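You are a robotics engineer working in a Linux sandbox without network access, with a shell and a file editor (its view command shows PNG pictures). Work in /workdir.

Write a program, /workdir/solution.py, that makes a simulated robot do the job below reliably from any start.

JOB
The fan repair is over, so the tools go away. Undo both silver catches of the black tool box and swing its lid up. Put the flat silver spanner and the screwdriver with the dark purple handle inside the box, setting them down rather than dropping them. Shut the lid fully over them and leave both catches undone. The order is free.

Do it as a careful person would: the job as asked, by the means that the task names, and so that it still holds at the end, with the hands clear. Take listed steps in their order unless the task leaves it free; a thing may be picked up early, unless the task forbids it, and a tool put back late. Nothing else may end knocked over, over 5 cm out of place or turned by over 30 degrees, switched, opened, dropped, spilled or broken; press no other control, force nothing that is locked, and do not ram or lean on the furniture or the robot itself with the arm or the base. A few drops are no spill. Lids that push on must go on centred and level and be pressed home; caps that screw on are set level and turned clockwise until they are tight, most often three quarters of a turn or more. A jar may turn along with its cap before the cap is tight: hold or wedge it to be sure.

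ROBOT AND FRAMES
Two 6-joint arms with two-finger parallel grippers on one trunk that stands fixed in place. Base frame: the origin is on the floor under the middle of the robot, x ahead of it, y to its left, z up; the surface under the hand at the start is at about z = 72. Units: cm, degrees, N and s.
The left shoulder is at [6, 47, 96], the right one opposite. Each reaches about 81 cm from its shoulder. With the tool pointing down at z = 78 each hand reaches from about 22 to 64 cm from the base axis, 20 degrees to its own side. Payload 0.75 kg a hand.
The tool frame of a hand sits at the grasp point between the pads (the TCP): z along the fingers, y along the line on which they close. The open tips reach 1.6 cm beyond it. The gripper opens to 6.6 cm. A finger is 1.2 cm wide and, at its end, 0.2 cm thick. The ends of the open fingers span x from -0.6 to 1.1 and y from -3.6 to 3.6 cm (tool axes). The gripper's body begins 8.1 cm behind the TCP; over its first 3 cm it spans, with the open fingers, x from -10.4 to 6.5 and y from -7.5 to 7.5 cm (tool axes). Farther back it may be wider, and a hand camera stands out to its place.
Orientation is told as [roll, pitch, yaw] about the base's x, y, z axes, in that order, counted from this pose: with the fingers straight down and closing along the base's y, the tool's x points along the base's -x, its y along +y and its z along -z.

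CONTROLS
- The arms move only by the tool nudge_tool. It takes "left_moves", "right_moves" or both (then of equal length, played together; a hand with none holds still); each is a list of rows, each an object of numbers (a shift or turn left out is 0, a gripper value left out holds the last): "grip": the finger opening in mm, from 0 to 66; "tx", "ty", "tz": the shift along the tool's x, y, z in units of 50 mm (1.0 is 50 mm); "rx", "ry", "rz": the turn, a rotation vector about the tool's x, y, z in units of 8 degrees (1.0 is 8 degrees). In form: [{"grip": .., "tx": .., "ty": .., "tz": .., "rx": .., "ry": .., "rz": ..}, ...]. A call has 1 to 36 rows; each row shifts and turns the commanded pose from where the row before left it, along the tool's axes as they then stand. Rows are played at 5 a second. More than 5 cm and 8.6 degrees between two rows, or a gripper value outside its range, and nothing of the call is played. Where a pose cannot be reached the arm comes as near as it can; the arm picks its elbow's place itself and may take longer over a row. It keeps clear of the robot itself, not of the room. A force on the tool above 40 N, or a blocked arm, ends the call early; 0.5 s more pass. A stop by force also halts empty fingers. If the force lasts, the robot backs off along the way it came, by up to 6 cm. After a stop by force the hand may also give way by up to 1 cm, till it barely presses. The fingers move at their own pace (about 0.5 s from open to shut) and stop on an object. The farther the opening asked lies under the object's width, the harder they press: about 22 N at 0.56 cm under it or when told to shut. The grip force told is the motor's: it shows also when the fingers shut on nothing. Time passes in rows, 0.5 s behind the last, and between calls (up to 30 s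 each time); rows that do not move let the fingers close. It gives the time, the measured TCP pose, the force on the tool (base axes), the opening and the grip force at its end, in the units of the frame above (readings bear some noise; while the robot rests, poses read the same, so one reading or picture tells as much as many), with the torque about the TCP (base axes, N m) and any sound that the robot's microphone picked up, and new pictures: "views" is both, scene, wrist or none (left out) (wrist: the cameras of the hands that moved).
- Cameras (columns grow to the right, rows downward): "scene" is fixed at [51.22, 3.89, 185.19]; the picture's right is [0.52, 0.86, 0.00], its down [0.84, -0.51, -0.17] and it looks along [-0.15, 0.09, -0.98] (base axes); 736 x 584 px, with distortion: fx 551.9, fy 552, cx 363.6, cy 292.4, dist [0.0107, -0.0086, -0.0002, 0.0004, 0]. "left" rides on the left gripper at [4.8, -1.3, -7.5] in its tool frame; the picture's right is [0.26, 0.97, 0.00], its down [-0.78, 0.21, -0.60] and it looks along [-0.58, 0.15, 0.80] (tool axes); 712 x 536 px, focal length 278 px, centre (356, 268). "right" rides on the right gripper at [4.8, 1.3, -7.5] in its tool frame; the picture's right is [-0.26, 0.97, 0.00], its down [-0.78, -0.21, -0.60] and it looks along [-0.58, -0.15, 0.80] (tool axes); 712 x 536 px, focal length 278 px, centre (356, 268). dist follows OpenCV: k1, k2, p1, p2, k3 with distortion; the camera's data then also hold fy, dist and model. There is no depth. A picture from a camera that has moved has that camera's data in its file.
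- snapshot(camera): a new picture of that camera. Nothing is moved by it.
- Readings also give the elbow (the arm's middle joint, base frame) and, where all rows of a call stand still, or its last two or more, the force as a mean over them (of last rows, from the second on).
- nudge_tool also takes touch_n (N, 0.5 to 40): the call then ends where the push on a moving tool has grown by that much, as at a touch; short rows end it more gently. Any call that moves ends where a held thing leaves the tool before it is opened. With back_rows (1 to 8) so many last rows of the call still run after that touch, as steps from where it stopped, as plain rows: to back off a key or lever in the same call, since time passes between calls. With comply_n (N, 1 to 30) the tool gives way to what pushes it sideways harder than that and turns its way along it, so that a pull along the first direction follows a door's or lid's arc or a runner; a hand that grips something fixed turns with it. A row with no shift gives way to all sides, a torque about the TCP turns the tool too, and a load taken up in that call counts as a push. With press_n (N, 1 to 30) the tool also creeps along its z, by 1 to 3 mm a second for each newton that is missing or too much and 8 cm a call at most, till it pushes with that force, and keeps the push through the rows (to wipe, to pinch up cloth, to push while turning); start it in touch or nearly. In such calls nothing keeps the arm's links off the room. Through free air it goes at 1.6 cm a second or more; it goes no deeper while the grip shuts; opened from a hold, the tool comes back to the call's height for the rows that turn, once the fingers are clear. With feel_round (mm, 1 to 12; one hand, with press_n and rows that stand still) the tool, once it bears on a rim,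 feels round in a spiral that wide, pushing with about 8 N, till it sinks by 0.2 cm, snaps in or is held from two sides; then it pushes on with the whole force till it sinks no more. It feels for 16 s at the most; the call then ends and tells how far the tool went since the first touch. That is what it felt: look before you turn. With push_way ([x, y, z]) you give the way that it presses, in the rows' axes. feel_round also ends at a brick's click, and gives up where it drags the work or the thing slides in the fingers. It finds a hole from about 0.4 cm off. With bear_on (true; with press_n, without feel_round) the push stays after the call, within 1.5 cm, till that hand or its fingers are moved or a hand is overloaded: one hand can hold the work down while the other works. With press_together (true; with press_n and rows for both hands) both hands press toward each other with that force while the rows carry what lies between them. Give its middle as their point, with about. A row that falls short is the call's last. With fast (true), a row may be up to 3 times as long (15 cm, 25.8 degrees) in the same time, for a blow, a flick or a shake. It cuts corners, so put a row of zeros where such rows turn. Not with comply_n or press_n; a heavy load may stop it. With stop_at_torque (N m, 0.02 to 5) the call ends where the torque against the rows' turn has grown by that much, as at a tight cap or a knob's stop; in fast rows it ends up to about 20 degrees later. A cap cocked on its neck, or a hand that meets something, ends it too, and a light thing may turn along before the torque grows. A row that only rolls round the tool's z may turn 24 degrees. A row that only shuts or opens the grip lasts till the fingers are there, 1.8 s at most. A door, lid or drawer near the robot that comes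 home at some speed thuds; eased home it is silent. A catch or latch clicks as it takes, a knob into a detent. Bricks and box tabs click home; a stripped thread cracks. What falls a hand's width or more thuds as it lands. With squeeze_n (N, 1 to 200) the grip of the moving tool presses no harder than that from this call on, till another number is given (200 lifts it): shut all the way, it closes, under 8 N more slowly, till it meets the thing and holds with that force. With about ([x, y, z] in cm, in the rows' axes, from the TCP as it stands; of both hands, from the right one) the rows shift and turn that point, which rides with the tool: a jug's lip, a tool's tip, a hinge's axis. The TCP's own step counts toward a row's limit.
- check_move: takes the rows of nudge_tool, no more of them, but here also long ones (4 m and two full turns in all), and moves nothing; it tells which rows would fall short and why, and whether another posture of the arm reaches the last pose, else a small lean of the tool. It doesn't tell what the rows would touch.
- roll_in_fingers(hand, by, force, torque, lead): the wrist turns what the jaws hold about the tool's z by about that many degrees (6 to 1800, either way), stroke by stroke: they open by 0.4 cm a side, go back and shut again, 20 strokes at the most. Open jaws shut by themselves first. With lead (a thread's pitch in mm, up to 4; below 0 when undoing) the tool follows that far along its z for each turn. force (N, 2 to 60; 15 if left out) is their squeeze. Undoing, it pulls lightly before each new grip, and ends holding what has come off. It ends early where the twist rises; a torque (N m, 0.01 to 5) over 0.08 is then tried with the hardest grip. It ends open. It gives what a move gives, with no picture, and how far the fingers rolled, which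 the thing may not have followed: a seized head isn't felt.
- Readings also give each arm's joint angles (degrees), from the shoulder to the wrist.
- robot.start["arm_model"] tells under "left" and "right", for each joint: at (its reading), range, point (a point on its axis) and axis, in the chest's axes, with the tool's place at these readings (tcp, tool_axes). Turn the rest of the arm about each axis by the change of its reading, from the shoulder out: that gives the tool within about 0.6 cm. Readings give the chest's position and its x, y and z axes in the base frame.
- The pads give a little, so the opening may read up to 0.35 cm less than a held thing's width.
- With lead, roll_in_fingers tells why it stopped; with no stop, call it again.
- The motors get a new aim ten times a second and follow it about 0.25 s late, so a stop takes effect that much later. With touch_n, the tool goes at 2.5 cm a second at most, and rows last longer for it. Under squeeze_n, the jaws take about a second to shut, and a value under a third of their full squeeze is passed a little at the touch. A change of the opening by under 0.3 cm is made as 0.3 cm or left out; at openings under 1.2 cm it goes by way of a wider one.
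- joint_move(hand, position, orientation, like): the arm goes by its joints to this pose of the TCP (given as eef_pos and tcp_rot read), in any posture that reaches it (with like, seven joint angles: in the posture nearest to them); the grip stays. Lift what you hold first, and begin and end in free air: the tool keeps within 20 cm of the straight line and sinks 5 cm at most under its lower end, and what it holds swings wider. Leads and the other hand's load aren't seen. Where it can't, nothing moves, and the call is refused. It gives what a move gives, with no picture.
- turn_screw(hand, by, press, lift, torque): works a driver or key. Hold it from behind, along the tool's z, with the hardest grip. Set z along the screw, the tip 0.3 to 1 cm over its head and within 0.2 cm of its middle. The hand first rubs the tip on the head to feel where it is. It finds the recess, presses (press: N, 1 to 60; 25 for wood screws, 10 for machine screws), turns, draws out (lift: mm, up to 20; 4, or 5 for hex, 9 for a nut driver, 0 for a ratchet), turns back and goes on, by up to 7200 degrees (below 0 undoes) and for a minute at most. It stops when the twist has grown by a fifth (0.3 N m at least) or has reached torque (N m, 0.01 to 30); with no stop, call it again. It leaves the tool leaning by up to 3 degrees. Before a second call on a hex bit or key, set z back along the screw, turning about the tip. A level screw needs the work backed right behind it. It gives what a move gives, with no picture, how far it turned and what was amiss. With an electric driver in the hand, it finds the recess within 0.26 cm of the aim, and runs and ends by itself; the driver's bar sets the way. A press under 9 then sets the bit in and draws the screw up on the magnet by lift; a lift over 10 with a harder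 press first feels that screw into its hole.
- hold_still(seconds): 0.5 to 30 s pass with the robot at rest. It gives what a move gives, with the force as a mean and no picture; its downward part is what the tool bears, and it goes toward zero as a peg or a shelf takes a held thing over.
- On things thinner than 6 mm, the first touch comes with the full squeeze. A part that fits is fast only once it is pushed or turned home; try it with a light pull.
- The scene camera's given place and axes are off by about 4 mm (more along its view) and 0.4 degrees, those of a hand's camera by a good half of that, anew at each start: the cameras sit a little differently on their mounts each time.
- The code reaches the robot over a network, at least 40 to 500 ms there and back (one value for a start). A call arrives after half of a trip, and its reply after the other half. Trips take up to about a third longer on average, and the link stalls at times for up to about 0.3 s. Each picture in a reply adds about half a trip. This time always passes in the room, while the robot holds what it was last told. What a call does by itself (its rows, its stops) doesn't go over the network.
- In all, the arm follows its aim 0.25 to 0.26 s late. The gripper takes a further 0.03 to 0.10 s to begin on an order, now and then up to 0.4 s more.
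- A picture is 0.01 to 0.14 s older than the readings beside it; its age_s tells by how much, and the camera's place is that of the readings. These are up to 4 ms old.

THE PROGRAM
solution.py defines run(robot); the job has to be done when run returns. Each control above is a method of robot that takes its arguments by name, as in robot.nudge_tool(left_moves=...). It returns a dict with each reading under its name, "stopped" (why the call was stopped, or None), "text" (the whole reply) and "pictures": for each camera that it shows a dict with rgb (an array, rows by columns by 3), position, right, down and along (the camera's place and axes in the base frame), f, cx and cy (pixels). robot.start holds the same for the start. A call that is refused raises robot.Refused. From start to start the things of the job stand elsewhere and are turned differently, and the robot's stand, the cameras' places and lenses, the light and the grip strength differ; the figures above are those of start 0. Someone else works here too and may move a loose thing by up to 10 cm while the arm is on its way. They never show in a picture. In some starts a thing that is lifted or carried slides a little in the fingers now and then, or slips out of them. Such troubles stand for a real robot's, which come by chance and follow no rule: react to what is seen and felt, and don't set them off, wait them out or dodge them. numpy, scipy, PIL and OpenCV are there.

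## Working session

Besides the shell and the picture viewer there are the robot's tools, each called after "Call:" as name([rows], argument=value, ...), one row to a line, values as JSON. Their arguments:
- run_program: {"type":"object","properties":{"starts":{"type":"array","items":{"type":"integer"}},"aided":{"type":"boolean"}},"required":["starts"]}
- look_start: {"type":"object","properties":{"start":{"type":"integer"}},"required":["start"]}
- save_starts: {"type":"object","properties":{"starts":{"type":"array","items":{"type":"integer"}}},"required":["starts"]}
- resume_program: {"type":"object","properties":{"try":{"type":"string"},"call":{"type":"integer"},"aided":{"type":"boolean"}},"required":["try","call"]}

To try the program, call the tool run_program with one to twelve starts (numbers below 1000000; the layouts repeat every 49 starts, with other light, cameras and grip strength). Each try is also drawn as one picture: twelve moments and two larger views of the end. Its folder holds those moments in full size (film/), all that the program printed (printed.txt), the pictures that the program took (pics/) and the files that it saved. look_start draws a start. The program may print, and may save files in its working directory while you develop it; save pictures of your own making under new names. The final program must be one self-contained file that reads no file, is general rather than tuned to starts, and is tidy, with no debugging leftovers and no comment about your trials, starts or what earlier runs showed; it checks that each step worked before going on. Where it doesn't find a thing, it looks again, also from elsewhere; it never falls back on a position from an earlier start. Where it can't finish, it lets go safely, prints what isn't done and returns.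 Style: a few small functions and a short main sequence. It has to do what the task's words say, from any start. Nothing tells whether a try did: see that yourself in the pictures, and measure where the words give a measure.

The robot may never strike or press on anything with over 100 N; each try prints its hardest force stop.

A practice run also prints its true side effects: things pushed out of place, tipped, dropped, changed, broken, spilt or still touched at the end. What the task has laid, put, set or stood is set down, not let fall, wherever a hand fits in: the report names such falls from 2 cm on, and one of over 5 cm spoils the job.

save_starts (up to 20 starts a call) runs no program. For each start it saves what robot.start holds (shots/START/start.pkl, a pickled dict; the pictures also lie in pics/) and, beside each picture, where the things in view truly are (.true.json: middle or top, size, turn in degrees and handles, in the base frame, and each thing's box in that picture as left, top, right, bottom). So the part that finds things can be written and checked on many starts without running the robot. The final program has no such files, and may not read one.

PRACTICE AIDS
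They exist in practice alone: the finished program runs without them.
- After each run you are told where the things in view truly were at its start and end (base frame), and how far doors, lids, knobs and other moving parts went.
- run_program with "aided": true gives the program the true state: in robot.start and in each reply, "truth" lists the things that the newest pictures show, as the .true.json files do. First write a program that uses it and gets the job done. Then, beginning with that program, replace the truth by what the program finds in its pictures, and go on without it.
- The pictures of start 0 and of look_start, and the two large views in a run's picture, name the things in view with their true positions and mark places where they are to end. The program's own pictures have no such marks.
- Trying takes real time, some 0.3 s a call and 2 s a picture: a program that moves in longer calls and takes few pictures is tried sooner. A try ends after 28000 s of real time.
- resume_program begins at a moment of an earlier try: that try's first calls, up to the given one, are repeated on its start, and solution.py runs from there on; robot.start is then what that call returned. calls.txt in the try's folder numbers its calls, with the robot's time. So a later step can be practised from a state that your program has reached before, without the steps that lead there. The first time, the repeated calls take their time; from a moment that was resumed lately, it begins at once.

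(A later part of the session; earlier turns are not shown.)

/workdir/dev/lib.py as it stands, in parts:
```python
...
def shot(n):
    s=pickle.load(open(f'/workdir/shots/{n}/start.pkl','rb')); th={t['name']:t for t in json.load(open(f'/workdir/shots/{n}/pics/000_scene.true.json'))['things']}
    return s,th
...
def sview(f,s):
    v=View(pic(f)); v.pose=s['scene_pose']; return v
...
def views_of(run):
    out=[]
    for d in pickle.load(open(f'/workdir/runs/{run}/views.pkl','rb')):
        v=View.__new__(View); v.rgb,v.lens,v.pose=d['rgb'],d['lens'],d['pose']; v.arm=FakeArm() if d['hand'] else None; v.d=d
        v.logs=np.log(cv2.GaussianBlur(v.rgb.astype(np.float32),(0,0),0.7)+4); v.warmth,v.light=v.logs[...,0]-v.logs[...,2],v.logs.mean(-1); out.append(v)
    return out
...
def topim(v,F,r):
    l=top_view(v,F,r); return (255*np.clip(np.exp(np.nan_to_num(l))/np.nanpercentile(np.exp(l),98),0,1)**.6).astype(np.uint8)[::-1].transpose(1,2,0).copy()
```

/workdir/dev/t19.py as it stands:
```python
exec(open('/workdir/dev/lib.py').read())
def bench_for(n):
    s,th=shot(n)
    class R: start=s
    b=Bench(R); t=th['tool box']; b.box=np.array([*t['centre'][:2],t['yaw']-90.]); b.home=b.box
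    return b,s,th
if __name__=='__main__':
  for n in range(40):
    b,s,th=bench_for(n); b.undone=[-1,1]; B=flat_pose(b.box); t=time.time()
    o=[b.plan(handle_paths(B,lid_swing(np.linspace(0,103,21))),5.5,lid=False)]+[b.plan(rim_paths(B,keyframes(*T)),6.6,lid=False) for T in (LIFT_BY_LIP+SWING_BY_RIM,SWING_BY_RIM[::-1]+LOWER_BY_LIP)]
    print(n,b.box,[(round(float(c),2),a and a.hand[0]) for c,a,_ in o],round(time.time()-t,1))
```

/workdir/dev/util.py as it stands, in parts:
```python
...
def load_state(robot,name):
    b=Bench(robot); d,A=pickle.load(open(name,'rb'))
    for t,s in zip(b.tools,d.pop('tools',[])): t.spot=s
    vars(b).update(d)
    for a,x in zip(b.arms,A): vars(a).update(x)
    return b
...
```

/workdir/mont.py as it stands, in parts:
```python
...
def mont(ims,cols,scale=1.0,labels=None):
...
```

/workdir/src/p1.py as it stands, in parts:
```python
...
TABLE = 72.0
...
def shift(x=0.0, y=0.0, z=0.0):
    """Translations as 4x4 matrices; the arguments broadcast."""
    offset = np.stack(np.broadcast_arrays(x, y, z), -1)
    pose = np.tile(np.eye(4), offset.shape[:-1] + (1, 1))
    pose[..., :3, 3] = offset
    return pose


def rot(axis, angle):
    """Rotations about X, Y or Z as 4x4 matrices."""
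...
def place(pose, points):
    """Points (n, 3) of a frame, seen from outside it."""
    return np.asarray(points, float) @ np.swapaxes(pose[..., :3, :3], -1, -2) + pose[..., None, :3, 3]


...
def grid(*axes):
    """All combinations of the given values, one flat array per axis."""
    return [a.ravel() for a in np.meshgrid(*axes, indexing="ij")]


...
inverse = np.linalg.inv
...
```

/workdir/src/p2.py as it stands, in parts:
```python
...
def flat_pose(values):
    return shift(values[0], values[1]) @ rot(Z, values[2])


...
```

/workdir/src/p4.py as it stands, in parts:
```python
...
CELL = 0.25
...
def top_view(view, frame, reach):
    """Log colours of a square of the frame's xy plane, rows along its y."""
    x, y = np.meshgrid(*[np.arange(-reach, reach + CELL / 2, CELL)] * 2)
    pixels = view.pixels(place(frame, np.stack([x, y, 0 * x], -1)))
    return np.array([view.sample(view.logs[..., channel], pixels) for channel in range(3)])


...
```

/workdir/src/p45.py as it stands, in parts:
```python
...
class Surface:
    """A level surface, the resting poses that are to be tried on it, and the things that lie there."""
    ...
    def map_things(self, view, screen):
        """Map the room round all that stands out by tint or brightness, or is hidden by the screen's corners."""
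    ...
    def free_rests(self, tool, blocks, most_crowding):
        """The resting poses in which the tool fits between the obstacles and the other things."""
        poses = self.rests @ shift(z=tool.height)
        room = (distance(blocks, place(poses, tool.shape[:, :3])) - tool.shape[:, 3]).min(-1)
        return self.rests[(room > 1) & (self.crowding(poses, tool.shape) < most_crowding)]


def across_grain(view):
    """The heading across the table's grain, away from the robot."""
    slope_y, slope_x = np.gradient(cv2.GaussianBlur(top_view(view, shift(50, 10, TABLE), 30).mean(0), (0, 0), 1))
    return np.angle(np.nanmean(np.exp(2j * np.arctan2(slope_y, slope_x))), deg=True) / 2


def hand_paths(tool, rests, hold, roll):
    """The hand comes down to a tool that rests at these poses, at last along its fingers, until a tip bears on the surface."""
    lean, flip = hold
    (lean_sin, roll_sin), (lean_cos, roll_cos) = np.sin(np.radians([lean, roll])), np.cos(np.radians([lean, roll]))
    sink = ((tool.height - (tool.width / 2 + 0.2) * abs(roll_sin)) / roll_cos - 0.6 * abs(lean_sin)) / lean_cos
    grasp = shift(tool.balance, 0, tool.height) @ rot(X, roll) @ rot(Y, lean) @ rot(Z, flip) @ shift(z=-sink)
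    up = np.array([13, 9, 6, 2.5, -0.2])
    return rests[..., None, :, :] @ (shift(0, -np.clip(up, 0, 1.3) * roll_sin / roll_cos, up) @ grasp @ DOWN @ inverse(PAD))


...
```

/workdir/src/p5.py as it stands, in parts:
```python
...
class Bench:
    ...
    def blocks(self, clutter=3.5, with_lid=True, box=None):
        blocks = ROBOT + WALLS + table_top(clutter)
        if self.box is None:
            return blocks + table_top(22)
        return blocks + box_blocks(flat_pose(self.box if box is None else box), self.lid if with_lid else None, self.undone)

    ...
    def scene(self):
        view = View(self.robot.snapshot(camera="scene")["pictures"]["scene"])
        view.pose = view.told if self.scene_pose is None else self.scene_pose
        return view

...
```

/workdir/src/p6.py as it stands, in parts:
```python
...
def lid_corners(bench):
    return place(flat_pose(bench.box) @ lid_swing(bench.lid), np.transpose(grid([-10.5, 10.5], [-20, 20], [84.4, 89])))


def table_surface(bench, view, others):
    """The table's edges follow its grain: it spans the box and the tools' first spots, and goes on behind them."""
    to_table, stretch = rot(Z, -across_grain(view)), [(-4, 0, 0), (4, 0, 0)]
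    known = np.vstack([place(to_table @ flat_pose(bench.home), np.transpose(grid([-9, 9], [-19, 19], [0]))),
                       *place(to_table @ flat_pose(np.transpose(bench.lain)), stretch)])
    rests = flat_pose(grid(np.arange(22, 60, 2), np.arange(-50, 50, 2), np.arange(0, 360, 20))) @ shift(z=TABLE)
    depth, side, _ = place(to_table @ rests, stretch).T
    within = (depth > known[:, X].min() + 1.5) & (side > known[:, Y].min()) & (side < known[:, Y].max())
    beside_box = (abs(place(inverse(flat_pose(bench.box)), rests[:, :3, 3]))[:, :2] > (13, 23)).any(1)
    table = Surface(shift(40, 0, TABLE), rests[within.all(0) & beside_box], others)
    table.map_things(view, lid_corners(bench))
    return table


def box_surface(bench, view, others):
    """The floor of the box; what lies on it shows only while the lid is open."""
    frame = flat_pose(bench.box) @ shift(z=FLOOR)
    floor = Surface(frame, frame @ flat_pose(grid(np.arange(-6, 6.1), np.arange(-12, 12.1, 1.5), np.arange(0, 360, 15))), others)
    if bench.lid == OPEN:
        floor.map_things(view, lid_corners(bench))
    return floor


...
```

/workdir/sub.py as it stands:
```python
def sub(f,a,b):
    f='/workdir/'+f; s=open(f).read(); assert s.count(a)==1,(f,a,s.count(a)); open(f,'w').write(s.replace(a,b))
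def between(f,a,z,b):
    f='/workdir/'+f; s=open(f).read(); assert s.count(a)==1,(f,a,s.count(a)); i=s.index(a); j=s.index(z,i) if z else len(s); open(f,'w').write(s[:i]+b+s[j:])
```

View /workdir/v/a.png

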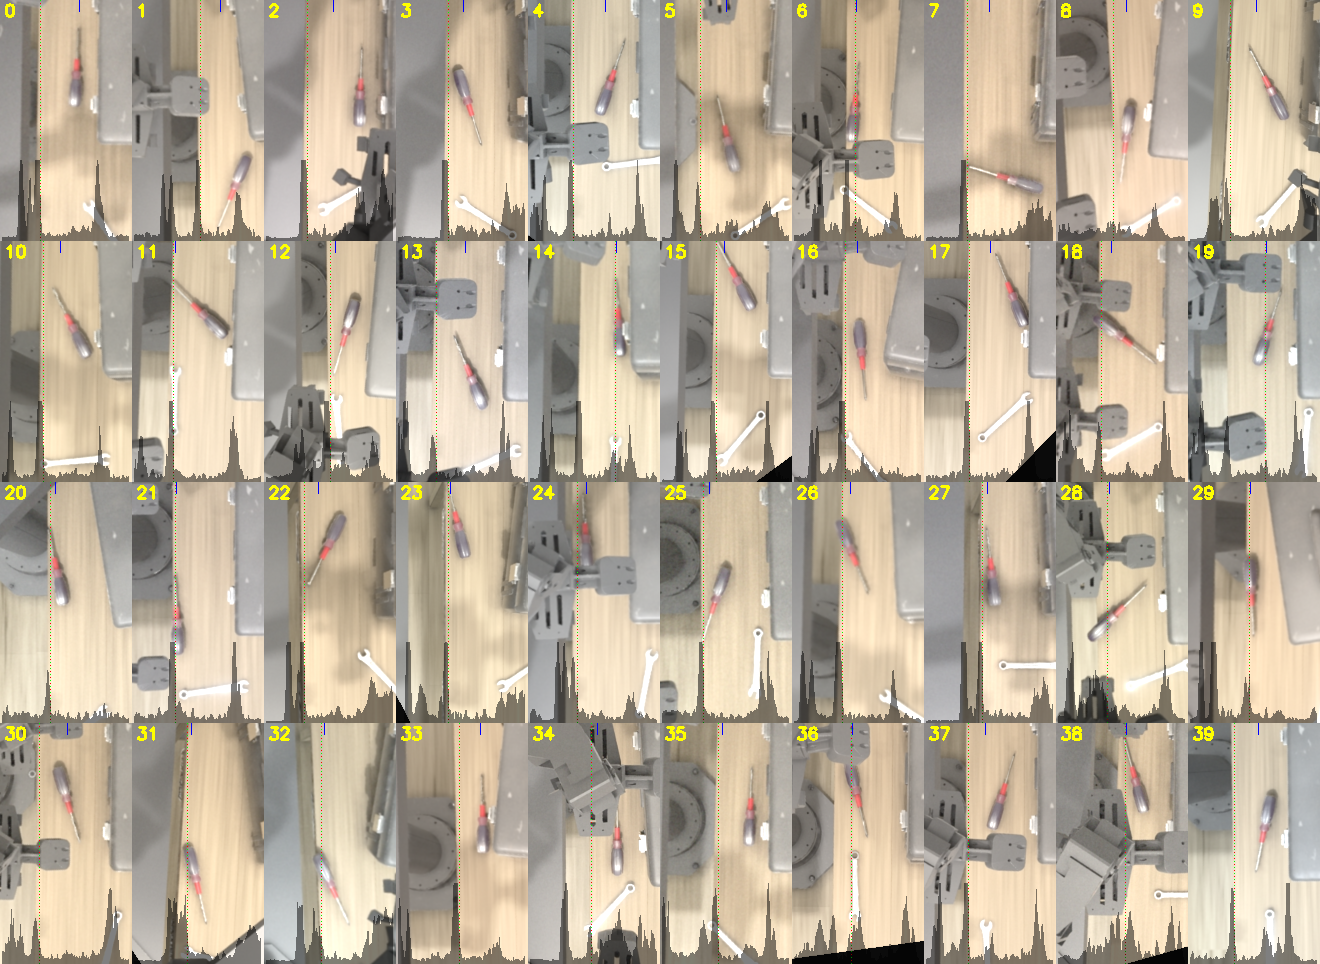

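```bash
cd /workdir && python - <<'EOF'
from sub import *
sub('src/p45.py','def hand_paths','''def way_to_edge(view, frame):
    """How far the table goes on against the frame's x: up to the first long and clear step in colour."""
    red, green, blue = np.nan_to_num(top_view(view, frame, 30)[..., round(30 / CELL)::-1])
    bands = np.array([cv2.blur(band, (2, 21)) for band in (green, 3 * (red - green), 3 * (green - blue))])
    return CELL * (np.median(np.linalg.norm(bands[..., 5:] - bands[..., :-5], axis=0), axis=0) > 0.11).argmax()


def hand_paths''')
between('src/p6.py','def table_surface','def box_surface','''def table_surface(bench, view, others):
    """The table from its front edge on, which follows its grain; sideways it spans the box and the tools' first spots."""
    to_table, stretch = rot(Z, -across_grain(view)), [(-4, 0, 0), (4, 0, 0)]
    known = np.vstack([place(to_table @ flat_pose(bench.home), np.transpose(grid([-9, 9], [-19, 19], [0]))),
                       *place(to_table @ flat_pose(np.transpose(bench.lain)), stretch)])
    (front, right, _), (_, left, _) = known.min(0), known.max(0)
    front += 4 - way_to_edge(view, inverse(to_table) @ shift(front + 2, (left + right) / 2, TABLE))
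    rests = flat_pose(grid(np.arange(22, 60, 2), np.arange(-50, 50, 2), np.arange(0, 360, 20))) @ shift(z=TABLE)
    depth, side, _ = place(to_table @ rests, stretch).T
    beside_box = (abs(place(inverse(flat_pose(bench.box)), rests[:, :3, 3]))[:, :2] > (13, 23)).any(1)
    table = Surface(shift(40, 0, TABLE), rests[((depth > front) & (side > right) & (side < left)).all(0) & beside_box], others)
    table.map_things(view, lid_corners(bench))
    return table


''')
EOF
cat > dev/t32.py <<'EOF'
exec(open('/workdir/dev/t23.py').read().split("for n in map")[0])
class R: start=shot(2)[0]
ims=[]
for run in sys.argv[1:]:
  for k in(1,4):
    b=load_state(R,f'runs/{run}/s{k}.pkl'); s=st(f'runs/{run}/s1.pkl'); v=sview(sorted(glob.glob(f'runs/{run}/pics/*scene.png'))[5],s) if k==1 else views_of(run)[0]
    tool=b.tools[0]; T=table_surface(b,v,b.tools[1:]); r=T.free_rests(tool,b.blocks(-5),0.3); im=topim(v,T.frame,55); im[T.room==0]=(0,0,255)
    for p in np.unique(r[:,:2,3],axis=0): cv2.circle(im,tuple(((p-(-15,-55))*4).astype(int).tolist()),1,(0,160,0),-1)
    ims.append(im[20:420,125:310][::-1])
cv2.imwrite('v/a.png',mont(ims,8,1))
EOF
python dev/t32.py 026_start2 026_start3 026_start5 026_start12 2>&1 | tail -3
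```

```text
(no output)
```

View /workdir/v/a.png

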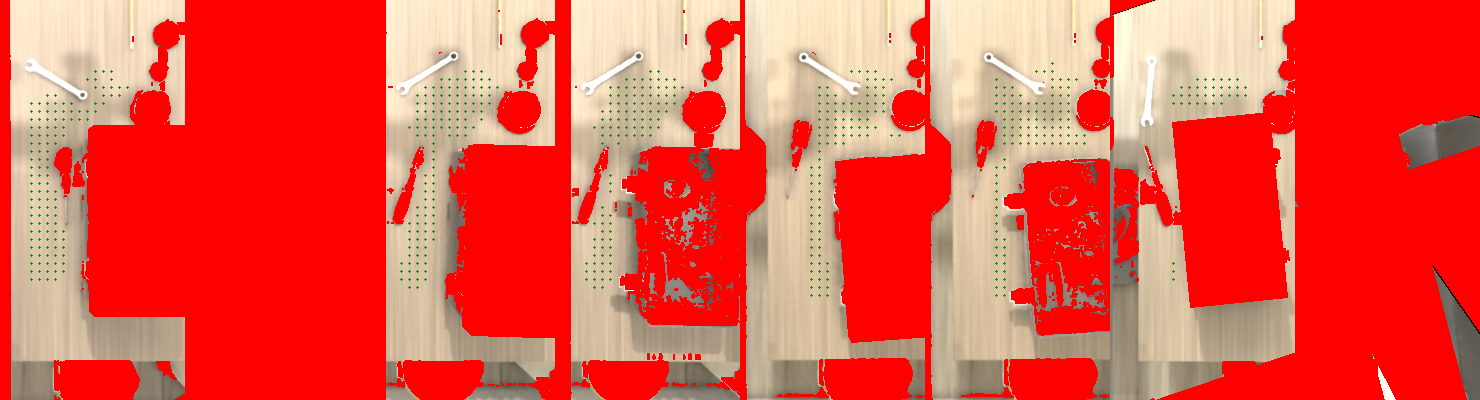

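```bash
cd /workdir && ls && wc -l src/*.py && cat mk.sh && cat dev/util.py && cat dev/e18.py
```

```text
__pycache__
crop.py
dev
last.sh
mk.sh
mont.py
old
par.sh
pics
runs
shots
solution.py
src
start0
sub.py
tab.py
v
  303 src/p1.py
  204 src/p2.py
  102 src/p3.py
   76 src/p4.py
  103 src/p45.py
  173 src/p5.py
  171 src/p6.py
   45 src/p7.py
 1177 total
#!/bin/bash
cd /workdir; cat src/p*.py dev/util.py dev/$1.py > solution.py; python -m py_compile solution.py

import pickle
np.set_printoptions(precision=2, suppress=True, linewidth=190)
def truth(r): return {x['name']:x for x in r['truth']}
def true_box(th):
    l,r,p=[np.array(th[k]['pivot']) for k in ('left tool box catch','right tool box catch','tool box lid')]
    c=((l+r)/2+p)/2; a=(l-r)[:2]; n=((l+r)/2-p)[:2]
    return np.array([c[0],c[1],np.degrees(np.angle(complex(*n)+complex(*a)*1j))])
def save_state(b,name):
    pickle.dump(({k:([t.spot for t in v] if k=='tools' else v) for k,v in vars(b).items() if k not in('robot','arms')},[{k:({kk:vv for kk,vv in v.items() if kk not in('pictures','truth')} if k=='reply' else v) for k,v in vars(a).items() if k!='robot'} for a in b.arms]),open(name+'.pkl','wb'))
    print('saved',name,'t',max(a.reply['t'] for a in b.arms))
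def load_state(robot,name):
    b=Bench(robot); d,A=pickle.load(open(name,'rb'))
    for t,s in zip(b.tools,d.pop('tools',[])): t.spot=s
    vars(b).update(d)
    for a,x in zip(b.arms,A): vars(a).update(x)
    return b
def state(r):
    if 'truth' not in r: return ''
    th=truth(r); return ' '.join([f"{k[:5] if 'catch' in k else 'lid'} {v['now']}" for k,v in th.items() if 'now' in v]+[f"{k[-5:]} {v['centre']} {v['yaw']} t{v['tilt']}" for k,v in th.items() if k in('tool box','spanner','cross-head screwdriver')])
def show(b,arm,tag,goal=None):
    B=inverse(flat_pose(b.box)); r=arm.reply
    tip=(B@arm.tool@PAD)[:3,3]; e='' if goal is None else tip-(B@link_poses(arm.side,goal)[2]@PAD)[:3,3]
    print(tag,arm.hand[0],'t',r['t'],'tip',tip,'err',e,'F',B[:3,:3]@r[arm.hand+'_force'],'gap',arm.gap,state(r),arm.heard,r['stopped'] or '')
def short(r):
    if 'truth' not in r: return ''
    th=truth(r); o=[f"{k[:1] if 'catch' in k else 'lid'} {v['now']}" for k,v in th.items() if 'now' in v and 'tool box' in k]
    return ' '.join(o+[f"{k[-3:]} {v['centre']} {v['yaw']} t{v['tilt']}" for k,v in th.items() if k in('tool box',)])
def tools_state(r):
    if 'truth' not in r: return ''
    return ' '.join(f"{k[-3:]} {v['centre']} {v['yaw']} t{v['tilt']}" for k,v in truth(r).items() if k in('spanner','cross-head screwdriver'))
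LOG=[]
def logview(tag,b,v): 
    if v: LOG.append(dict(tag=tag,box=b.box,lid=b.lid,rgb=v.rgb,lens=v.lens,pose=v.pose,hand=v.arm and v.arm.hand,spots=[t.spot for t in b.tools])); pickle.dump(LOG,open('views.pkl','wb'))
_print=print
def trace():
    global print
    out=open('trace.txt','w')
    def print(*a):
        _print(*a,file=out,flush=True)
        if str(a[0])[:4] in('Stop','Both','The '): _print(*a)
    import sys,time
    global find_tool, next_carry, hand_view, calibrate
    cal=calibrate
    def calibrate(arms,views,*a):
        r=cal(arms,views,*a); print('cal',len(views),r,[x.errors[:6].round(1) for x in arms]); return r
    play=Arm.play; look=Bench.look; ft=find_tool; nc=next_carry; hv=hand_view
    def p(self,points,free,**o):
        h=len(self.heard); g=self.gap; ok=play(self,points,free,**o); r=self.reply; who=sys._getframe(2).f_code.co_name
        if not free or not ok or len(self.heard)>h or (who!='settle' and abs(points[:,6]).max()==0 and abs(g-self.gap)>0.3):
            e=(self.tool@PAD)[:3,3]-(link_poses(self.side,points[-1,:6])[2]@PAD)[:3,3]
            print('  ',who,self.hand[0],r['t'],'err',e.round(1),'gap',self.gap,tools_state(r) if who in('take_up','set_down','come_down','travel') else short(r),self.heard[h:],'' if ok else 'NOT OK %s'%r['stopped'])
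        return ok
    def l(self):
        o=self.box,self.lid; v=look(self)
        if corner_shift(o[0],self.box)>0.4 or o[1]!=self.lid: print(' look',self.box,self.lid,[round(float(find_box(v,s,self.box,3,6)[1]),2) for s in(SHUT,OPEN)])
        if self.lid==OPEN: logview('look',self,v)
        return v
    def f(view,tool,*a):
        s=ft(view,tool,*a); print(' find',tool.name[:3],view.arm and view.arm.hand[0],s[0] if s[0] is None else s[0].round(1),round(float(s[1]),2)); return s
    def n(b,tool,view):
        t=time.time(); s=nc(b,tool,view)
        print(' next',tool.name[:3],s and '%s %s %d -> %s %d %d'%(s[0].hand[0],s[1],s[2],s[3][:3,3].round(1),angle_of(s[3][1,0],s[3][0,0]),s[4]),'%.0fs'%(time.time()-t)); return s
    def h(b,*a):
        v=hv(b,*a); logview('hand',b,v); return v
    Arm.play=p; Bench.look=l; find_tool=f; next_carry=n; hand_view=h
    def wrap(i,name,step):
        def g(b):
            step(b); save_state(b,'s%d'%i); print('==',name,b.box)
        return name,g
    STEPS[:]=[wrap(i,*x) for i,x in enumerate(STEPS)]
def resume(robot,path):
    global Bench
    b=load_state(robot,path); B=Bench; i=int(path[-5]); del STEPS[:i+1]; Bench=lambda robot:b; _run(robot)
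_run=run
def open_lid2(b):
    swing_lid(b,OPEN)
    for arm in b.arms:
        for y in(-7,7): hand_view(b,arm,place(flat_pose(b.box),[(0,y,0)])[0],arm.joints)
        b.park()
    r=b.robot.snapshot(camera='scene')
    if 'truth' in r:
      B=inverse(flat_pose(true_box(truth(r))))
      for k,v in truth(r).items():
        p=place(B,[v['centre']])[0] if 'centre' in v else [99,99]
        if abs(p[0])<10 and abs(p[1])<20 and 'box' not in k: print('INSIDE',k,p,v['yaw']-truth(r)['tool box']['yaw'],v['size'])
def run(robot):
    STEPS[4]=('open',open_lid2); trace(); _run(robot)
```

```bash
cd /workdir && cat src/p1*.py src/p2*.py
```

```text
"""Put the spanner and the screwdriver away in the tool box. Units: cm and degrees."""
import itertools

import cv2
import numpy as np
from scipy.ndimage import map_coordinates
from scipy.spatial.transform import Rotation

X, Y, Z = 0, 1, 2
TABLE = 72.0


class Unfinished(Exception):
    """A step of the job could not be done."""


# ---------------------------------------------------------------- geometry

def shift(x=0.0, y=0.0, z=0.0):
    """Translations as 4x4 matrices; the arguments broadcast."""
    offset = np.stack(np.broadcast_arrays(x, y, z), -1)
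    pose = np.tile(np.eye(4), offset.shape[:-1] + (1, 1))
    pose[..., :3, 3] = offset
    return pose


def rot(axis, angle):
    """Rotations about X, Y or Z as 4x4 matrices."""
    i, j = (axis + 1) % 3, (axis + 2) % 3
    pose = np.tile(np.eye(4), np.shape(angle) + (1, 1))
    pose[..., i, i] = pose[..., j, j] = np.cos(np.radians(angle))
    pose[..., j, i] = np.sin(np.radians(angle))
    pose[..., i, j] = -pose[..., j, i]
    return pose


def small_pose(values):
    return shift(*values[:3]) @ rot(X, values[3]) @ rot(Y, values[4]) @ rot(Z, values[5])


def place(pose, points):
    """Points (n, 3) of a frame, seen from outside it."""
    return np.asarray(points, float) @ np.swapaxes(pose[..., :3, :3], -1, -2) + pose[..., None, :3, 3]


def unit(vectors):
    return vectors / np.linalg.norm(vectors, axis=-1, keepdims=True)


def angle_of(y, x):
    return np.degrees(np.arctan2(y, x))


def wrapped(angle):
    return (angle + 180) % 360 - 180


def step_size(step):
    """Length of a motion in cm, 2.5 degrees of turn counting as 1 cm."""
    turn = np.degrees(np.arccos(np.clip((np.trace(step, axis1=-2, axis2=-1) - 2) / 2, -1, 1)))
    return np.maximum(np.linalg.norm(step[..., :3, 3], axis=-1), turn / 2.5)


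def fraction(step, share):
    part = shift(*share * step[:3, 3])
    part[:3, :3] = Rotation.from_rotvec(share * Rotation.from_matrix(step[:3, :3]).as_rotvec()).as_matrix()
    return part


def resampled(points, lengths):
    """Evenly spaced points on a polyline, at most one unit of the given segment lengths apart."""
    along = np.r_[0, np.cumsum(lengths + 1e-6)]
    stops = np.linspace(0, along[-1], int(along[-1]) + 2)
    return np.stack([np.interp(stops, along, column) for column in points.T], -1)


def grid(*axes):
    """All combinations of the given values, one flat array per axis."""
    return [a.ravel() for a in np.meshgrid(*axes, indexing="ij")]


def choices(*axes):
    """Like grid, as columns that broadcast against the steps of a path."""
    return [column[:, None] for column in grid(*axes)]


inverse = np.linalg.inv

# ---------------------------------------------------------------- the arms

LOWEST = np.array([-45, -55, 27, -168, 12, -168])
HIGHEST = np.array([95, 66, 150, 168, 121, 168])
HAND_LENGTH, TIP = 19.97, 1.6


def link_poses(side, q):
    """Frames of the upper arm, the forearm and the tool; side is 1 (right) or -1 (left)."""
    q = np.moveaxis(np.asarray(q, float), -1, 0)
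    upper = shift(6, -47 * side, 96) @ rot(Z, side * q[0]) @ rot(Y, q[1])
    fore = upper @ shift(5.95, 0, 30) @ rot(Y, q[2])
    wrist = fore @ shift(z=30) @ rot(Z, side * q[3]) @ rot(Y, q[4]) @ rot(Z, side * q[5])
    return upper, fore, wrist @ shift(z=HAND_LENGTH)


def joints_for(side, tool):
    """Joint angles that give these tool poses; NaN where there are none."""
    x, y, z = np.moveaxis((tool @ shift(z=-HAND_LENGTH))[..., :3, 3] - [6, -47 * side, 96], -1, 0)
    upper, kink = np.hypot(5.95, 30), angle_of(5.95, 30)
    bend = np.arccos(np.clip((x * x + y * y + z * z - upper ** 2 - 900) / (60 * upper), -1, 1))
    waist, elbow = angle_of(y, x), np.degrees(bend) + kink
    shoulder = angle_of(np.hypot(x, y), z) - angle_of(30 * np.sin(bend), upper + 30 * np.cos(bend)) - kink
    rest = rot(Y, -shoulder - elbow) @ rot(Z, -waist) @ tool
    q = np.stack([side * waist, shoulder, elbow, side * angle_of(rest[..., 1, 2], rest[..., 0, 2]),
                  np.degrees(np.arccos(np.clip(rest[..., 2, 2], -1, 1))),
                  side * angle_of(rest[..., 2, 1], -rest[..., 2, 0])], -1)
    return np.where(((q >= LOWEST) & (q <= HIGHEST)).all(-1, keepdims=True), q, np.nan)


def gravity_load(q):
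    """Rough gravity torque on each joint, in N m."""
    _, shoulder, elbow, roll, pitch, _ = np.moveaxis(np.radians(q), -1, 0)
    fore = shoulder + elbow
    hand = np.sin(fore) * np.cos(pitch) + np.cos(fore) * np.cos(roll) * np.sin(pitch)
    at_elbow = 3.3 * np.sin(fore) + 0.65 * hand
    at_shoulder = at_elbow + 5.7 * np.sin(shoulder) + 1.1 * np.cos(shoulder)
    return at_shoulder[..., None] * np.eye(6)[1] + at_elbow[..., None] * np.eye(6)[2]


def servo_lag(q, way):
    """How far the command leads the joints while they move the given way (-1 to 1)."""
    load = gravity_load(q)
    return way * ([0.15, 0.5, 0.25, 0.25, 0.27, 0.18] + 0.09 * abs(load)) - load * [0, 0.22, 0.13, 0, 0, 0]


class Arm:
    """One arm, moved in true joint angles: reading errors and joint friction are made up for."""

    def __init__(self, robot, hand):
        self.robot, self.hand, self.side = robot, hand, 1 if hand == "right" else -1
        self.errors = np.zeros(14)      # joint offsets (6), sag (2), camera mount (6)
        self.reply, self.heard = robot.start, ""
        self.command, self.way = self.tool, np.zeros(6)
        self.grip, self.jams = 6.6, []      # jams: tool poses at which the hand met something unforeseen

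    @property
    def reading(self):
        return np.delete(self.reply[self.hand + "_joint angles"], 2)

    @property
    def gap(self):
        return self.reply[self.hand + "_finger_gap"]

    @property
    def joints(self):
        return self.corrected(self.reading, self.errors)

    @property
    def tool(self):
        return link_poses(self.side, self.joints)[2]

    @staticmethod
    def corrected(reading, errors):
        return reading + errors[:6] + gravity_load(reading) * np.r_[0, errors[6:8], 0, 0, 0]

    def camera_pose(self, reading, errors):
        mount = shift(4.8, 1.3 * self.side, -7.5) @ rot(Z, 90 + 14.83 * self.side) @ rot(X, -36.65)
        return link_poses(self.side, self.corrected(reading, errors))[2] @ small_pose(errors[8:]) @ mount

    def follow(self, path, grips=None, pace=2.5, free=True, **options):
        """Go through joint waypoints, about pace cm a row. Tells whether the arm got through."""
        grips = np.r_[self.grip, np.broadcast_to(self.grip if grips is None else grips, len(path))]
        points = np.c_[np.vstack([self.joints, path]), grips]
        points = resampled(points, abs(np.diff(points, axis=0)).max(1) / 2)
        tools = link_poses(self.side, points[:, :6])[2]
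        steps = np.maximum(step_size(inverse(tools[:-1]) @ tools[1:]), abs(np.diff(points, axis=0)).max(1) / 3)
        points = resampled(points, steps / pace)
        for first in range(0, len(points) - 1, 32):
            if not self.play(points[first:first + 33], free, **(options if first + 33 >= len(points) else {})):
                return False
        return True

    def play(self, points, free, **options):
        """One call of the robot; in free air its reply also corrects the tracked command."""
        rows = []
        for before, point in zip(points, points[1:]):
            q = point[:6]
            self.way = np.clip(self.way + (q - before[:6]) / 0.12, -1, 1)
            goal = link_poses(self.side, 2 * q - self.corrected(q, self.errors) + servo_lag(q, self.way))[2]
            step = inverse(self.command) @ goal
            step = fraction(step, min(1, 3.3 / (step_size(step) + 1e-9)))
            self.command = self.command @ step
            turn = Rotation.from_matrix(step[:3, :3]).as_rotvec(degrees=True)
            values = np.r_[step[:3, 3] / 5, turn / 8, np.clip(10 * point[6], 0, 66)]
            rows.append(dict(zip(("tx", "ty", "tz", "rx", "ry", "rz", "grip"), values.tolist())))
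        self.grip = points[-1, 6]
        self.reply = self.robot.nudge_tool(**{self.hand + "_moves": rows + [{}] * 2}, **options)
        self.heard += "".join(line for line in self.reply["text"].splitlines() if "heard" in line)
        if self.reply["stopped"]:
            self.command, self.way = link_poses(self.side, self.reading)[2], np.zeros(6)
            return False
        slip = inverse(self.command) @ link_poses(self.side, self.reading + servo_lag(self.reading, self.way))[2]
        if free:
            self.command = self.command @ fraction(slip, 0.8 * min(1, 1.5 / (step_size(slip) + 1e-9)))
        return step_size(slip) < 4

    def short_of(self, q):
        """How far the fingertips are from their place at a joint pose."""
        return np.linalg.norm((self.tool - link_poses(self.side, q)[2]) @ [0, 0, TIP, 1])

    def settle(self, q, within=0.12):
        """Home in on a joint pose in free air."""
        for _ in range(3):
            if self.short_of(q) > within:
                self.follow([q])


# ---------------------------------------------------------------- keeping clear

def hand_shape(gap, fingers=5):
    """Balls (x, y, z, radius) that cover the hand, in the tool frame; fewer finger sections leave out the tips."""
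    balls = [(0, 0, z, 3.6) for z in (-13, -17, -20)] + [(5, 0, -8, 2.0), (-8, 0, -10.5, 2.6), (-7, 0, -13, 3.2)]
    balls += [(x, y, -9.8, 1.8) for x in (-1.2, 1.2) for y in (-5.9, -3, 0, 3, 5.9)]
    for back, thick, half in ((8, 2.4, 3.3), (6, 2.4, 3.0), (3.5, 1.6, 1.9), (1.5, 0.8, 1.1), (0.15, 0.3, 0.6))[:fingers]:
        balls += [(0.2 + i * (half - thick / 2), j * (gap + thick) / 2, TIP - back, thick / 2)
                  for i in (-1, 1) for j in (-1, 1)]
    return np.array(balls)


def block(frame, low, high):
    """An obstacle: the inverse of its centre's pose, and its half sizes."""
    low, high = np.array(low, float), np.array(high, float)
    return np.float32(inverse(frame @ shift(*(low + high) / 2))), np.float32((high - low)[:, None] / 2)


def distance(blocks, points):
    """Distance of points (..., n, 3) from the nearest obstacle."""
    columns, nearest = np.ascontiguousarray(points.reshape(-1, 3).T, np.float32), np.float32(np.inf)
    for to_block, half in blocks:
        out = abs(to_block[:3, :3] @ columns + to_block[:3, 3:]) - half
        nearest = np.minimum(nearest, np.sqrt((np.maximum(out, 0) ** 2).sum(0)) + np.minimum(out.max(0), 0))
    return nearest.reshape(points.shape[:-1])


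def clearance(side, q, shape, blocks):
    """Least room between the obstacles and the arm with this hand shape; -9 out of reach."""
    _, fore, tool = link_poses(side, q)
    points = np.concatenate([place(tool, shape[:, :3]), place(fore, [(0, 0, z) for z in range(0, 30, 5)])], -2)
    return np.nan_to_num((distance(blocks, points) - np.r_[shape[:, 3], [3.8] * 6]).min(-1), nan=-9)


ROBOT = [block(np.eye(4), (-30, -60, 78), (18, 60, 83.5)), block(np.eye(4), (-25, -8, 78), (-8, 8, 200))]
WALLS = [block(np.eye(4), (-50, -120, 0), (150, -76, 200)), block(np.eye(4), (-50, 85, 0), (150, 120, 200))]


def table_top(height=0.0):
    return [block(np.eye(4), (-50, -120, 0), (150, 120, TABLE + height))]


def route(arm, goal, shape, blocks, room=3.0):
    """Joint waypoints to the goal that keep the room asked for, or as much as the ends have."""
    start, rng = arm.joints, np.random.default_rng(0)
    at_start, at_goal = clearance(arm.side, [start, goal], shape, blocks)
    share = np.linspace(0, 1, 33)[1:-1]
    needed = np.minimum(room, np.minimum(at_start + 12 * share, at_goal + 12 * (1 - share))) - 0.3
    for spread in (0, 8, 16, 16, 30, 30, 45):
        vias = np.array([2 * start + goal, start + 2 * goal]) / 3
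        vias = vias + spread * (rng.normal(size=(150, 1, 6)) + 0.6 * rng.normal(size=(150, 2, 6)))
        vias = np.clip(vias[:150 if spread else 1], LOWEST, HIGHEST)
        ways = np.concatenate([np.tile(start, (len(vias), 1, 1)), vias, np.tile(goal, (len(vias), 1, 1))], 1)
        weights = np.maximum(1 - abs(3 * share[:, None] - np.arange(4)), 0)
        clear = (clearance(arm.side, weights @ ways, shape, blocks) >= needed).all(1)
        if clear.any():
            return ways[clear][np.linalg.norm(np.diff(ways[clear], axis=1), axis=2).sum(1).argmin(), 1:]
    raise Unfinished(f"no free way for the {arm.hand} arm")


def travel(arm, goal, blocks, grip=None, load=(), **options):
    """Move through free air to a joint pose."""
    shape = np.vstack([hand_shape(arm.gap), hand_shape(arm.gap if grip is None else grip), *load])
    for pace in (2.5, 1.2, 1.2):
        if arm.follow(route(arm, goal, shape, blocks), grip, pace, **options):
            return
    raise Unfinished(f"the {arm.hand} arm is held up on its way")


def path_costs(arm, tools, shape, blocks, room=0.3):
    """How hard these tool paths (paths, poses, 4, 4) are on the arm; infinite where the reach or the room is lacking."""
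    q = joints_for(arm.side, tools)
    strain = np.maximum(1 - np.minimum(q - LOWEST, HIGHEST - q) / [10, 10, 20, 20, 20, 20], 0).sum(-1).max(-1)
    jump = abs(np.diff(q, axis=1)).max((1, 2))
    costs = np.where(jump < 30, 2 * strain + jump / 30, np.inf)
    spare = clearance(arm.side, q[jump < 30], shape, blocks).min(-1) - room
    costs[jump < 30] += np.where(spare < 0, np.inf, np.maximum(1.5 - spare, 0) ** 2)
    for jam in arm.jams:
        costs += 6 * np.exp(-(step_size(inverse(jam) @ tools).min(-1) / 7) ** 2)
    return costs


def best_path(arms, tools, cost, shape, blocks):
    """The easiest of these tool paths as (cost, arm, joint path); no arm if none can be followed."""
    costs = cost + np.array([path_costs(arm, tools, shape, blocks) for arm in arms])
    hand, index = np.unravel_index(costs.argmin(), costs.shape)
    return costs.min(), arms[hand] if costs.min() < np.inf else None, joints_for(arms[hand].side, tools[index])
# ---------------------------------------------------------------- pictures

class View:
    """A picture; a hand's picture keeps the arm and its joint readings."""

    def __init__(self, picture, arm=None):
        self.arm, self.reading = arm, arm and arm.reading
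        self.rgb = picture["rgb"]
        self.lens = np.array([[picture["f"], 0, picture["cx"] - 0.5],
                              [0, picture.get("fy", picture["f"]), picture["cy"] - 0.5], [0, 0, 1]])
        if "dist" in picture:
            self.rgb = cv2.undistort(self.rgb, self.lens, np.array(picture["dist"]))
        self.told = shift(*picture["position"])
        self.told[:3, :3] = np.column_stack([picture["right"], picture["down"], picture["along"]])
        self.pose = arm.camera_pose(arm.reading, arm.errors) if arm else self.told
        self.logs = np.log(cv2.GaussianBlur(self.rgb.astype(np.float32), (0, 0), 0.7) + 4)
        self.warmth, self.light = self.logs[..., 0] - self.logs[..., 2], self.logs.mean(-1)

    def pixels(self, points):
        seen = place(inverse(self.pose), points) @ self.lens.T
        return seen[..., :2] / np.maximum(seen[..., 2:], 1e-3)

    def rays(self, pixels):
        return unit(np.c_[pixels, np.ones(len(pixels))] @ inverse(self.lens).T)

    def unhidden(self, pixels):
        """Which pixels the open fingers leave free."""
        return (pixels[..., 1] < 175) | (abs(pixels[..., 0] - 356) < 70) | (self.arm is None)

    def sample(self, image, pixels):
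        """Values at these pixels; NaN outside the picture and on the fingers."""
        values = map_coordinates(image, [pixels[..., 1], pixels[..., 0]], order=1, cval=np.nan)
        return np.where(self.unhidden(pixels), values, np.nan)


def fit(misses, values, sigmas, tolerance, means):
    """Two robust Gauss-Newton steps; misses beyond the tolerance count less and less."""
    for _ in range(2):
        now = misses(values)
        weights = 1 / np.hypot(tolerance, now) / np.sqrt(2)
        slopes = np.array([misses(values + 1e-3 * step) - now for step in np.diag(sigmas)]) * weights / 1e-3
        pull = slopes @ (weights * now) + (values - means) / sigmas
        values = values - sigmas * np.linalg.solve(slopes @ slopes.T + np.eye(len(values)), pull)
    return values


def turned(poses, vectors):
    return (poses[..., :3, :3] @ vectors[..., None])[..., 0]


def joined(parts):
    return [np.concatenate(column) for column in zip(*parts)]


# ---------------------------------------------------------------- finding the box

HINGE = shift(-10.7, 0, 84.4)       # in the box's frame: x out of its front, z the height
BODY_PROFILE = [(0.8, 72), (0.35, 84.3)]       # (inset from 40 x 21 cm, height)
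LID_PROFILE = [(0, 84.4), (0.4, 88.5), (0.56, 89.1), (1.0, 89.54), (1.6, 89.7)]
SHUT, OPEN = 0, 105
CATCH_PIVOT, CATCH_SPACING = shift(10.7, 0, 82.3), 11.2


def flat_pose(values):
    return shift(values[0], values[1]) @ rot(Z, values[2])


def lid_swing(angle):
    """The motion of the lid in the box's frame."""
    return HINGE @ rot(Y, -np.asarray(angle)) @ inverse(HINGE)


def outline(eye, lid, count):
    """Points on the box's silhouette from an eye (box frame), their edges' directions and outward normals."""
    parts = []
    for swing, profile in [(0, BODY_PROFILE), (lid, LID_PROFILE)] if lid else [(0, BODY_PROFILE[:1] + LID_PROFILE)]:
        rings = place(lid_swing(swing), [[(i * (10.5 - inset), j * (20 - inset), z)
                                          for i, j in ((1, 1), (-1, 1), (-1, -1), (1, -1))] for inset, z in profile])
        starts, edges = rings.reshape(-1, 3), (np.roll(rings, 1, axis=1) - rings).reshape(-1, 3)
        normals = unit(np.cross(starts - eye, edges))
        normals *= np.sign(normals @ (eye - starts.mean(0)))[:, None]
        outer = (normals @ (starts - eye).T).max(1) < 1e-6
        parts.append(joined([((starts + share * edges)[outer], edges[outer], normals[outer])
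                             for share in np.linspace(0.14, 0.86, count)]))
    if lid:
        parts = [[column[((own[0] - eye) @ other[2].T).max(1) > 2] for column in own] for own, other in (parts, parts[::-1])]
    return joined(parts)


def find_edges(view, box, lid, reach):
    """Look across the outline for the step from box to background: points, directions and the rays that saw them."""
    points, edges, normals = outline(place(inverse(box), view.pose[None, :3, 3])[0], lid, 24)
    pixels = view.pixels(place(box, points))
    across = unit(view.pixels(place(box, points + 0.05 * normals)) - pixels)
    steps = np.arange(-reach - 1, reach + 1.1, 0.25)
    profile = view.sample(view.warmth + 0.3 * view.light, pixels[:, None] + steps[:, None] * across[:, None])
    rise = np.nan_to_num(profile[:, 8:] - profile[:, :-8])
    seen = rise.max(1) > 0.14
    return points[seen], edges[seen], view.rays(pixels + steps[4:-4][rise.argmax(1), None] * across)[seen]


def edge_misses(cameras, points, edges, rays):
    """By how many pixels the rays pass the box's edges, for cameras in the box's frame."""
    return 278 * (unit(np.cross(turned(cameras, rays), edges)) * unit(points - cameras[..., :3, 3])).sum(1)


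def find_box(view, lid, near, spread, turn):
    """The box as (x, y, heading) around a guess in a scene picture, and the share of its outline that shows."""
    x, y = grid(near[0] + np.arange(-spread, spread + 1), near[1] + np.arange(-spread, spread + 1))
    best = (-np.inf,)
    for heading in near[2] + np.arange(-turn, turn + 1, 3):
        eye = place(inverse(flat_pose((*near[:2], heading))), view.pose[None, :3, 3])[0]
        points, _, normals = outline(eye, lid, 6)
        outside, inside = (view.sample(view.warmth + 0.3 * view.light,
                                       view.pixels(place(flat_pose((x, y, heading)), points + out * normals)))
                           for out in (0.9, -0.9))
        steps = np.clip((outside - inside) / 0.35, -0.3, 1)
        scores = np.nansum(steps, 1) / len(points)
        top = scores.argmax()
        best = max(best, (scores[top], x[top], y[top], heading, np.nanmean(steps[top])))
    box = np.array(best[1:4], float)
    for reach in (9, 6, 4, 2, 2):
        found = find_edges(view, flat_pose(box), lid, reach)
        found = [column[found[0][:, Z] > TABLE + 1] for column in found]    # the walls mirror the table at their foot
        box = fit(lambda at: edge_misses(inverse(flat_pose(at)) @ view.pose, *found), box, np.ones(3), reach / 8, box)
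    return box, best[4]


def catch_shine(views, box):
    """How much brighter than the wall beside them the places of the shut catches look."""
    shines = [0.0]
    for view, y in itertools.product(views, (-CATCH_SPACING, CATCH_SPACING)):
        spots = place(flat_pose(box), [(11.7, y, 84), (10.5, y / 2, 83), (10.5, y * 1.5, 83)])
        if unit(view.pose[:3, 3] - spots[0]) @ flat_pose(box)[:3, 0] > 0.35:
            light = view.sample(view.light, view.pixels(spots))
            shines.append(light[0] - light[1:].max())
    return np.nanmedian(shines)


# ---------------------------------------------------------------- calibration

ARM_SIGMAS = np.r_[1, 0.6, 0.6, 4, 1.5, 2, 0.04, 0.1, [0.25] * 3, [0.3] * 3]
SCENE_SIGMAS = np.r_[0.4, 0.4, 1.2, [0.4] * 3]


def features(view):
    """SIFT features as rays and descriptors."""
    grey = (255 * (cv2.cvtColor(view.rgb, cv2.COLOR_RGB2GRAY) / 255) ** 0.6).astype(np.uint8)
    spots, looks = cv2.SIFT_create(2000, contrastThreshold=0.012).detectAndCompute(grey, None)
    pixels = np.array([spot.pt for spot in spots]) - 0.25
    keep = view.unhidden(pixels)
    return view.rays(pixels[keep]), np.sqrt(looks / looks.sum(1, keepdims=True))[keep]


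def matches(views):
    """Pairs of rays to the same spot: first views, their rays, second views, their rays."""
    found, poses, pairs = [features(view) for view in views], np.array([view.pose for view in views]), []
    for i, j in zip(*np.triu_indices(len(views), 1)):
        gaps = np.sqrt(np.maximum(2 - 2 * found[i][1] @ found[j][1].T, 0))
        best, two = gaps.argmin(1), np.partition(gaps, 1, axis=1)
        sure = (two[:, 0] < 0.78 * two[:, 1]) & (gaps.argmin(0)[best] == np.arange(len(best)))
        pair = np.full(sure.sum(), i), found[i][0][sure], np.full(sure.sum(), j), found[j][0][best[sure]]
        near = abs(ray_misses(poses, *pair)) < 50
        pairs.append([column[near & (near.sum() >= 8)] for column in pair])
    return joined(pairs)


def ray_misses(poses, i, first, j, second):
    """By how many pixels matched rays pass each other."""
    base, first, second = unit(poses[i, :3, 3] - poses[j, :3, 3]), turned(poses[i], first), turned(poses[j], second)
    across = np.cross(base, first), np.cross(base, second)
    return 278 * (across[0] * second).sum(1) / np.sqrt((across[0] ** 2 + across[1] ** 2).sum(1))


def calibrate(arms, views, scene, box):
    """Fit both arms' errors, the scene camera's and the box's place to all pictures.

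    The views come arm by arm. Gives the scene camera's pose, the box and the median miss in pixels."""
    readings = [np.reshape([view.reading for view in views if view.arm is arm], (-1, 6)) for arm in arms]
    pairs, views = matches(views), views + [scene]

    def cameras(values):
        hands = [arm.camera_pose(*known) for arm, *known in zip(arms, readings, values[:28].reshape(2, 14))]
        return np.concatenate(hands + [[scene.told @ small_pose(values[28:34])]])

    def misses(values):
        poses = cameras(values)
        in_box = inverse(flat_pose(values[34:])) @ poses
        return np.r_[ray_misses(poses, *pairs), edge_misses(in_box[seen_by], *edges)]

    values = means = np.r_[np.zeros(34), box]
    for tolerance, reach in ((12, 0), (6, 0), (3, 0), (1.5, 0), (0.8, 0), (4, 16), (2, 8), (1, 4), (0.6, 2.5), (0.5, 2.5)):
        for view, pose in zip(views, cameras(values)):
            view.pose = pose
        found = [find_edges(view, flat_pose(values[34:]), SHUT, reach) for view in (views if reach else [scene])]
        edges = joined(found)
        seen_by = np.repeat(np.arange(-len(found), 0), [len(part[0]) for part in found])
        values = fit(misses, values, np.r_[ARM_SIGMAS, ARM_SIGMAS, SCENE_SIGMAS, 2, 2, 2], tolerance, means)
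    arms[0].errors, arms[1].errors = values[:28].reshape(2, 14)
    for view, pose in zip(views, cameras(values)):
        view.pose = pose
    return values[34:], np.median(abs(misses(values)))
```

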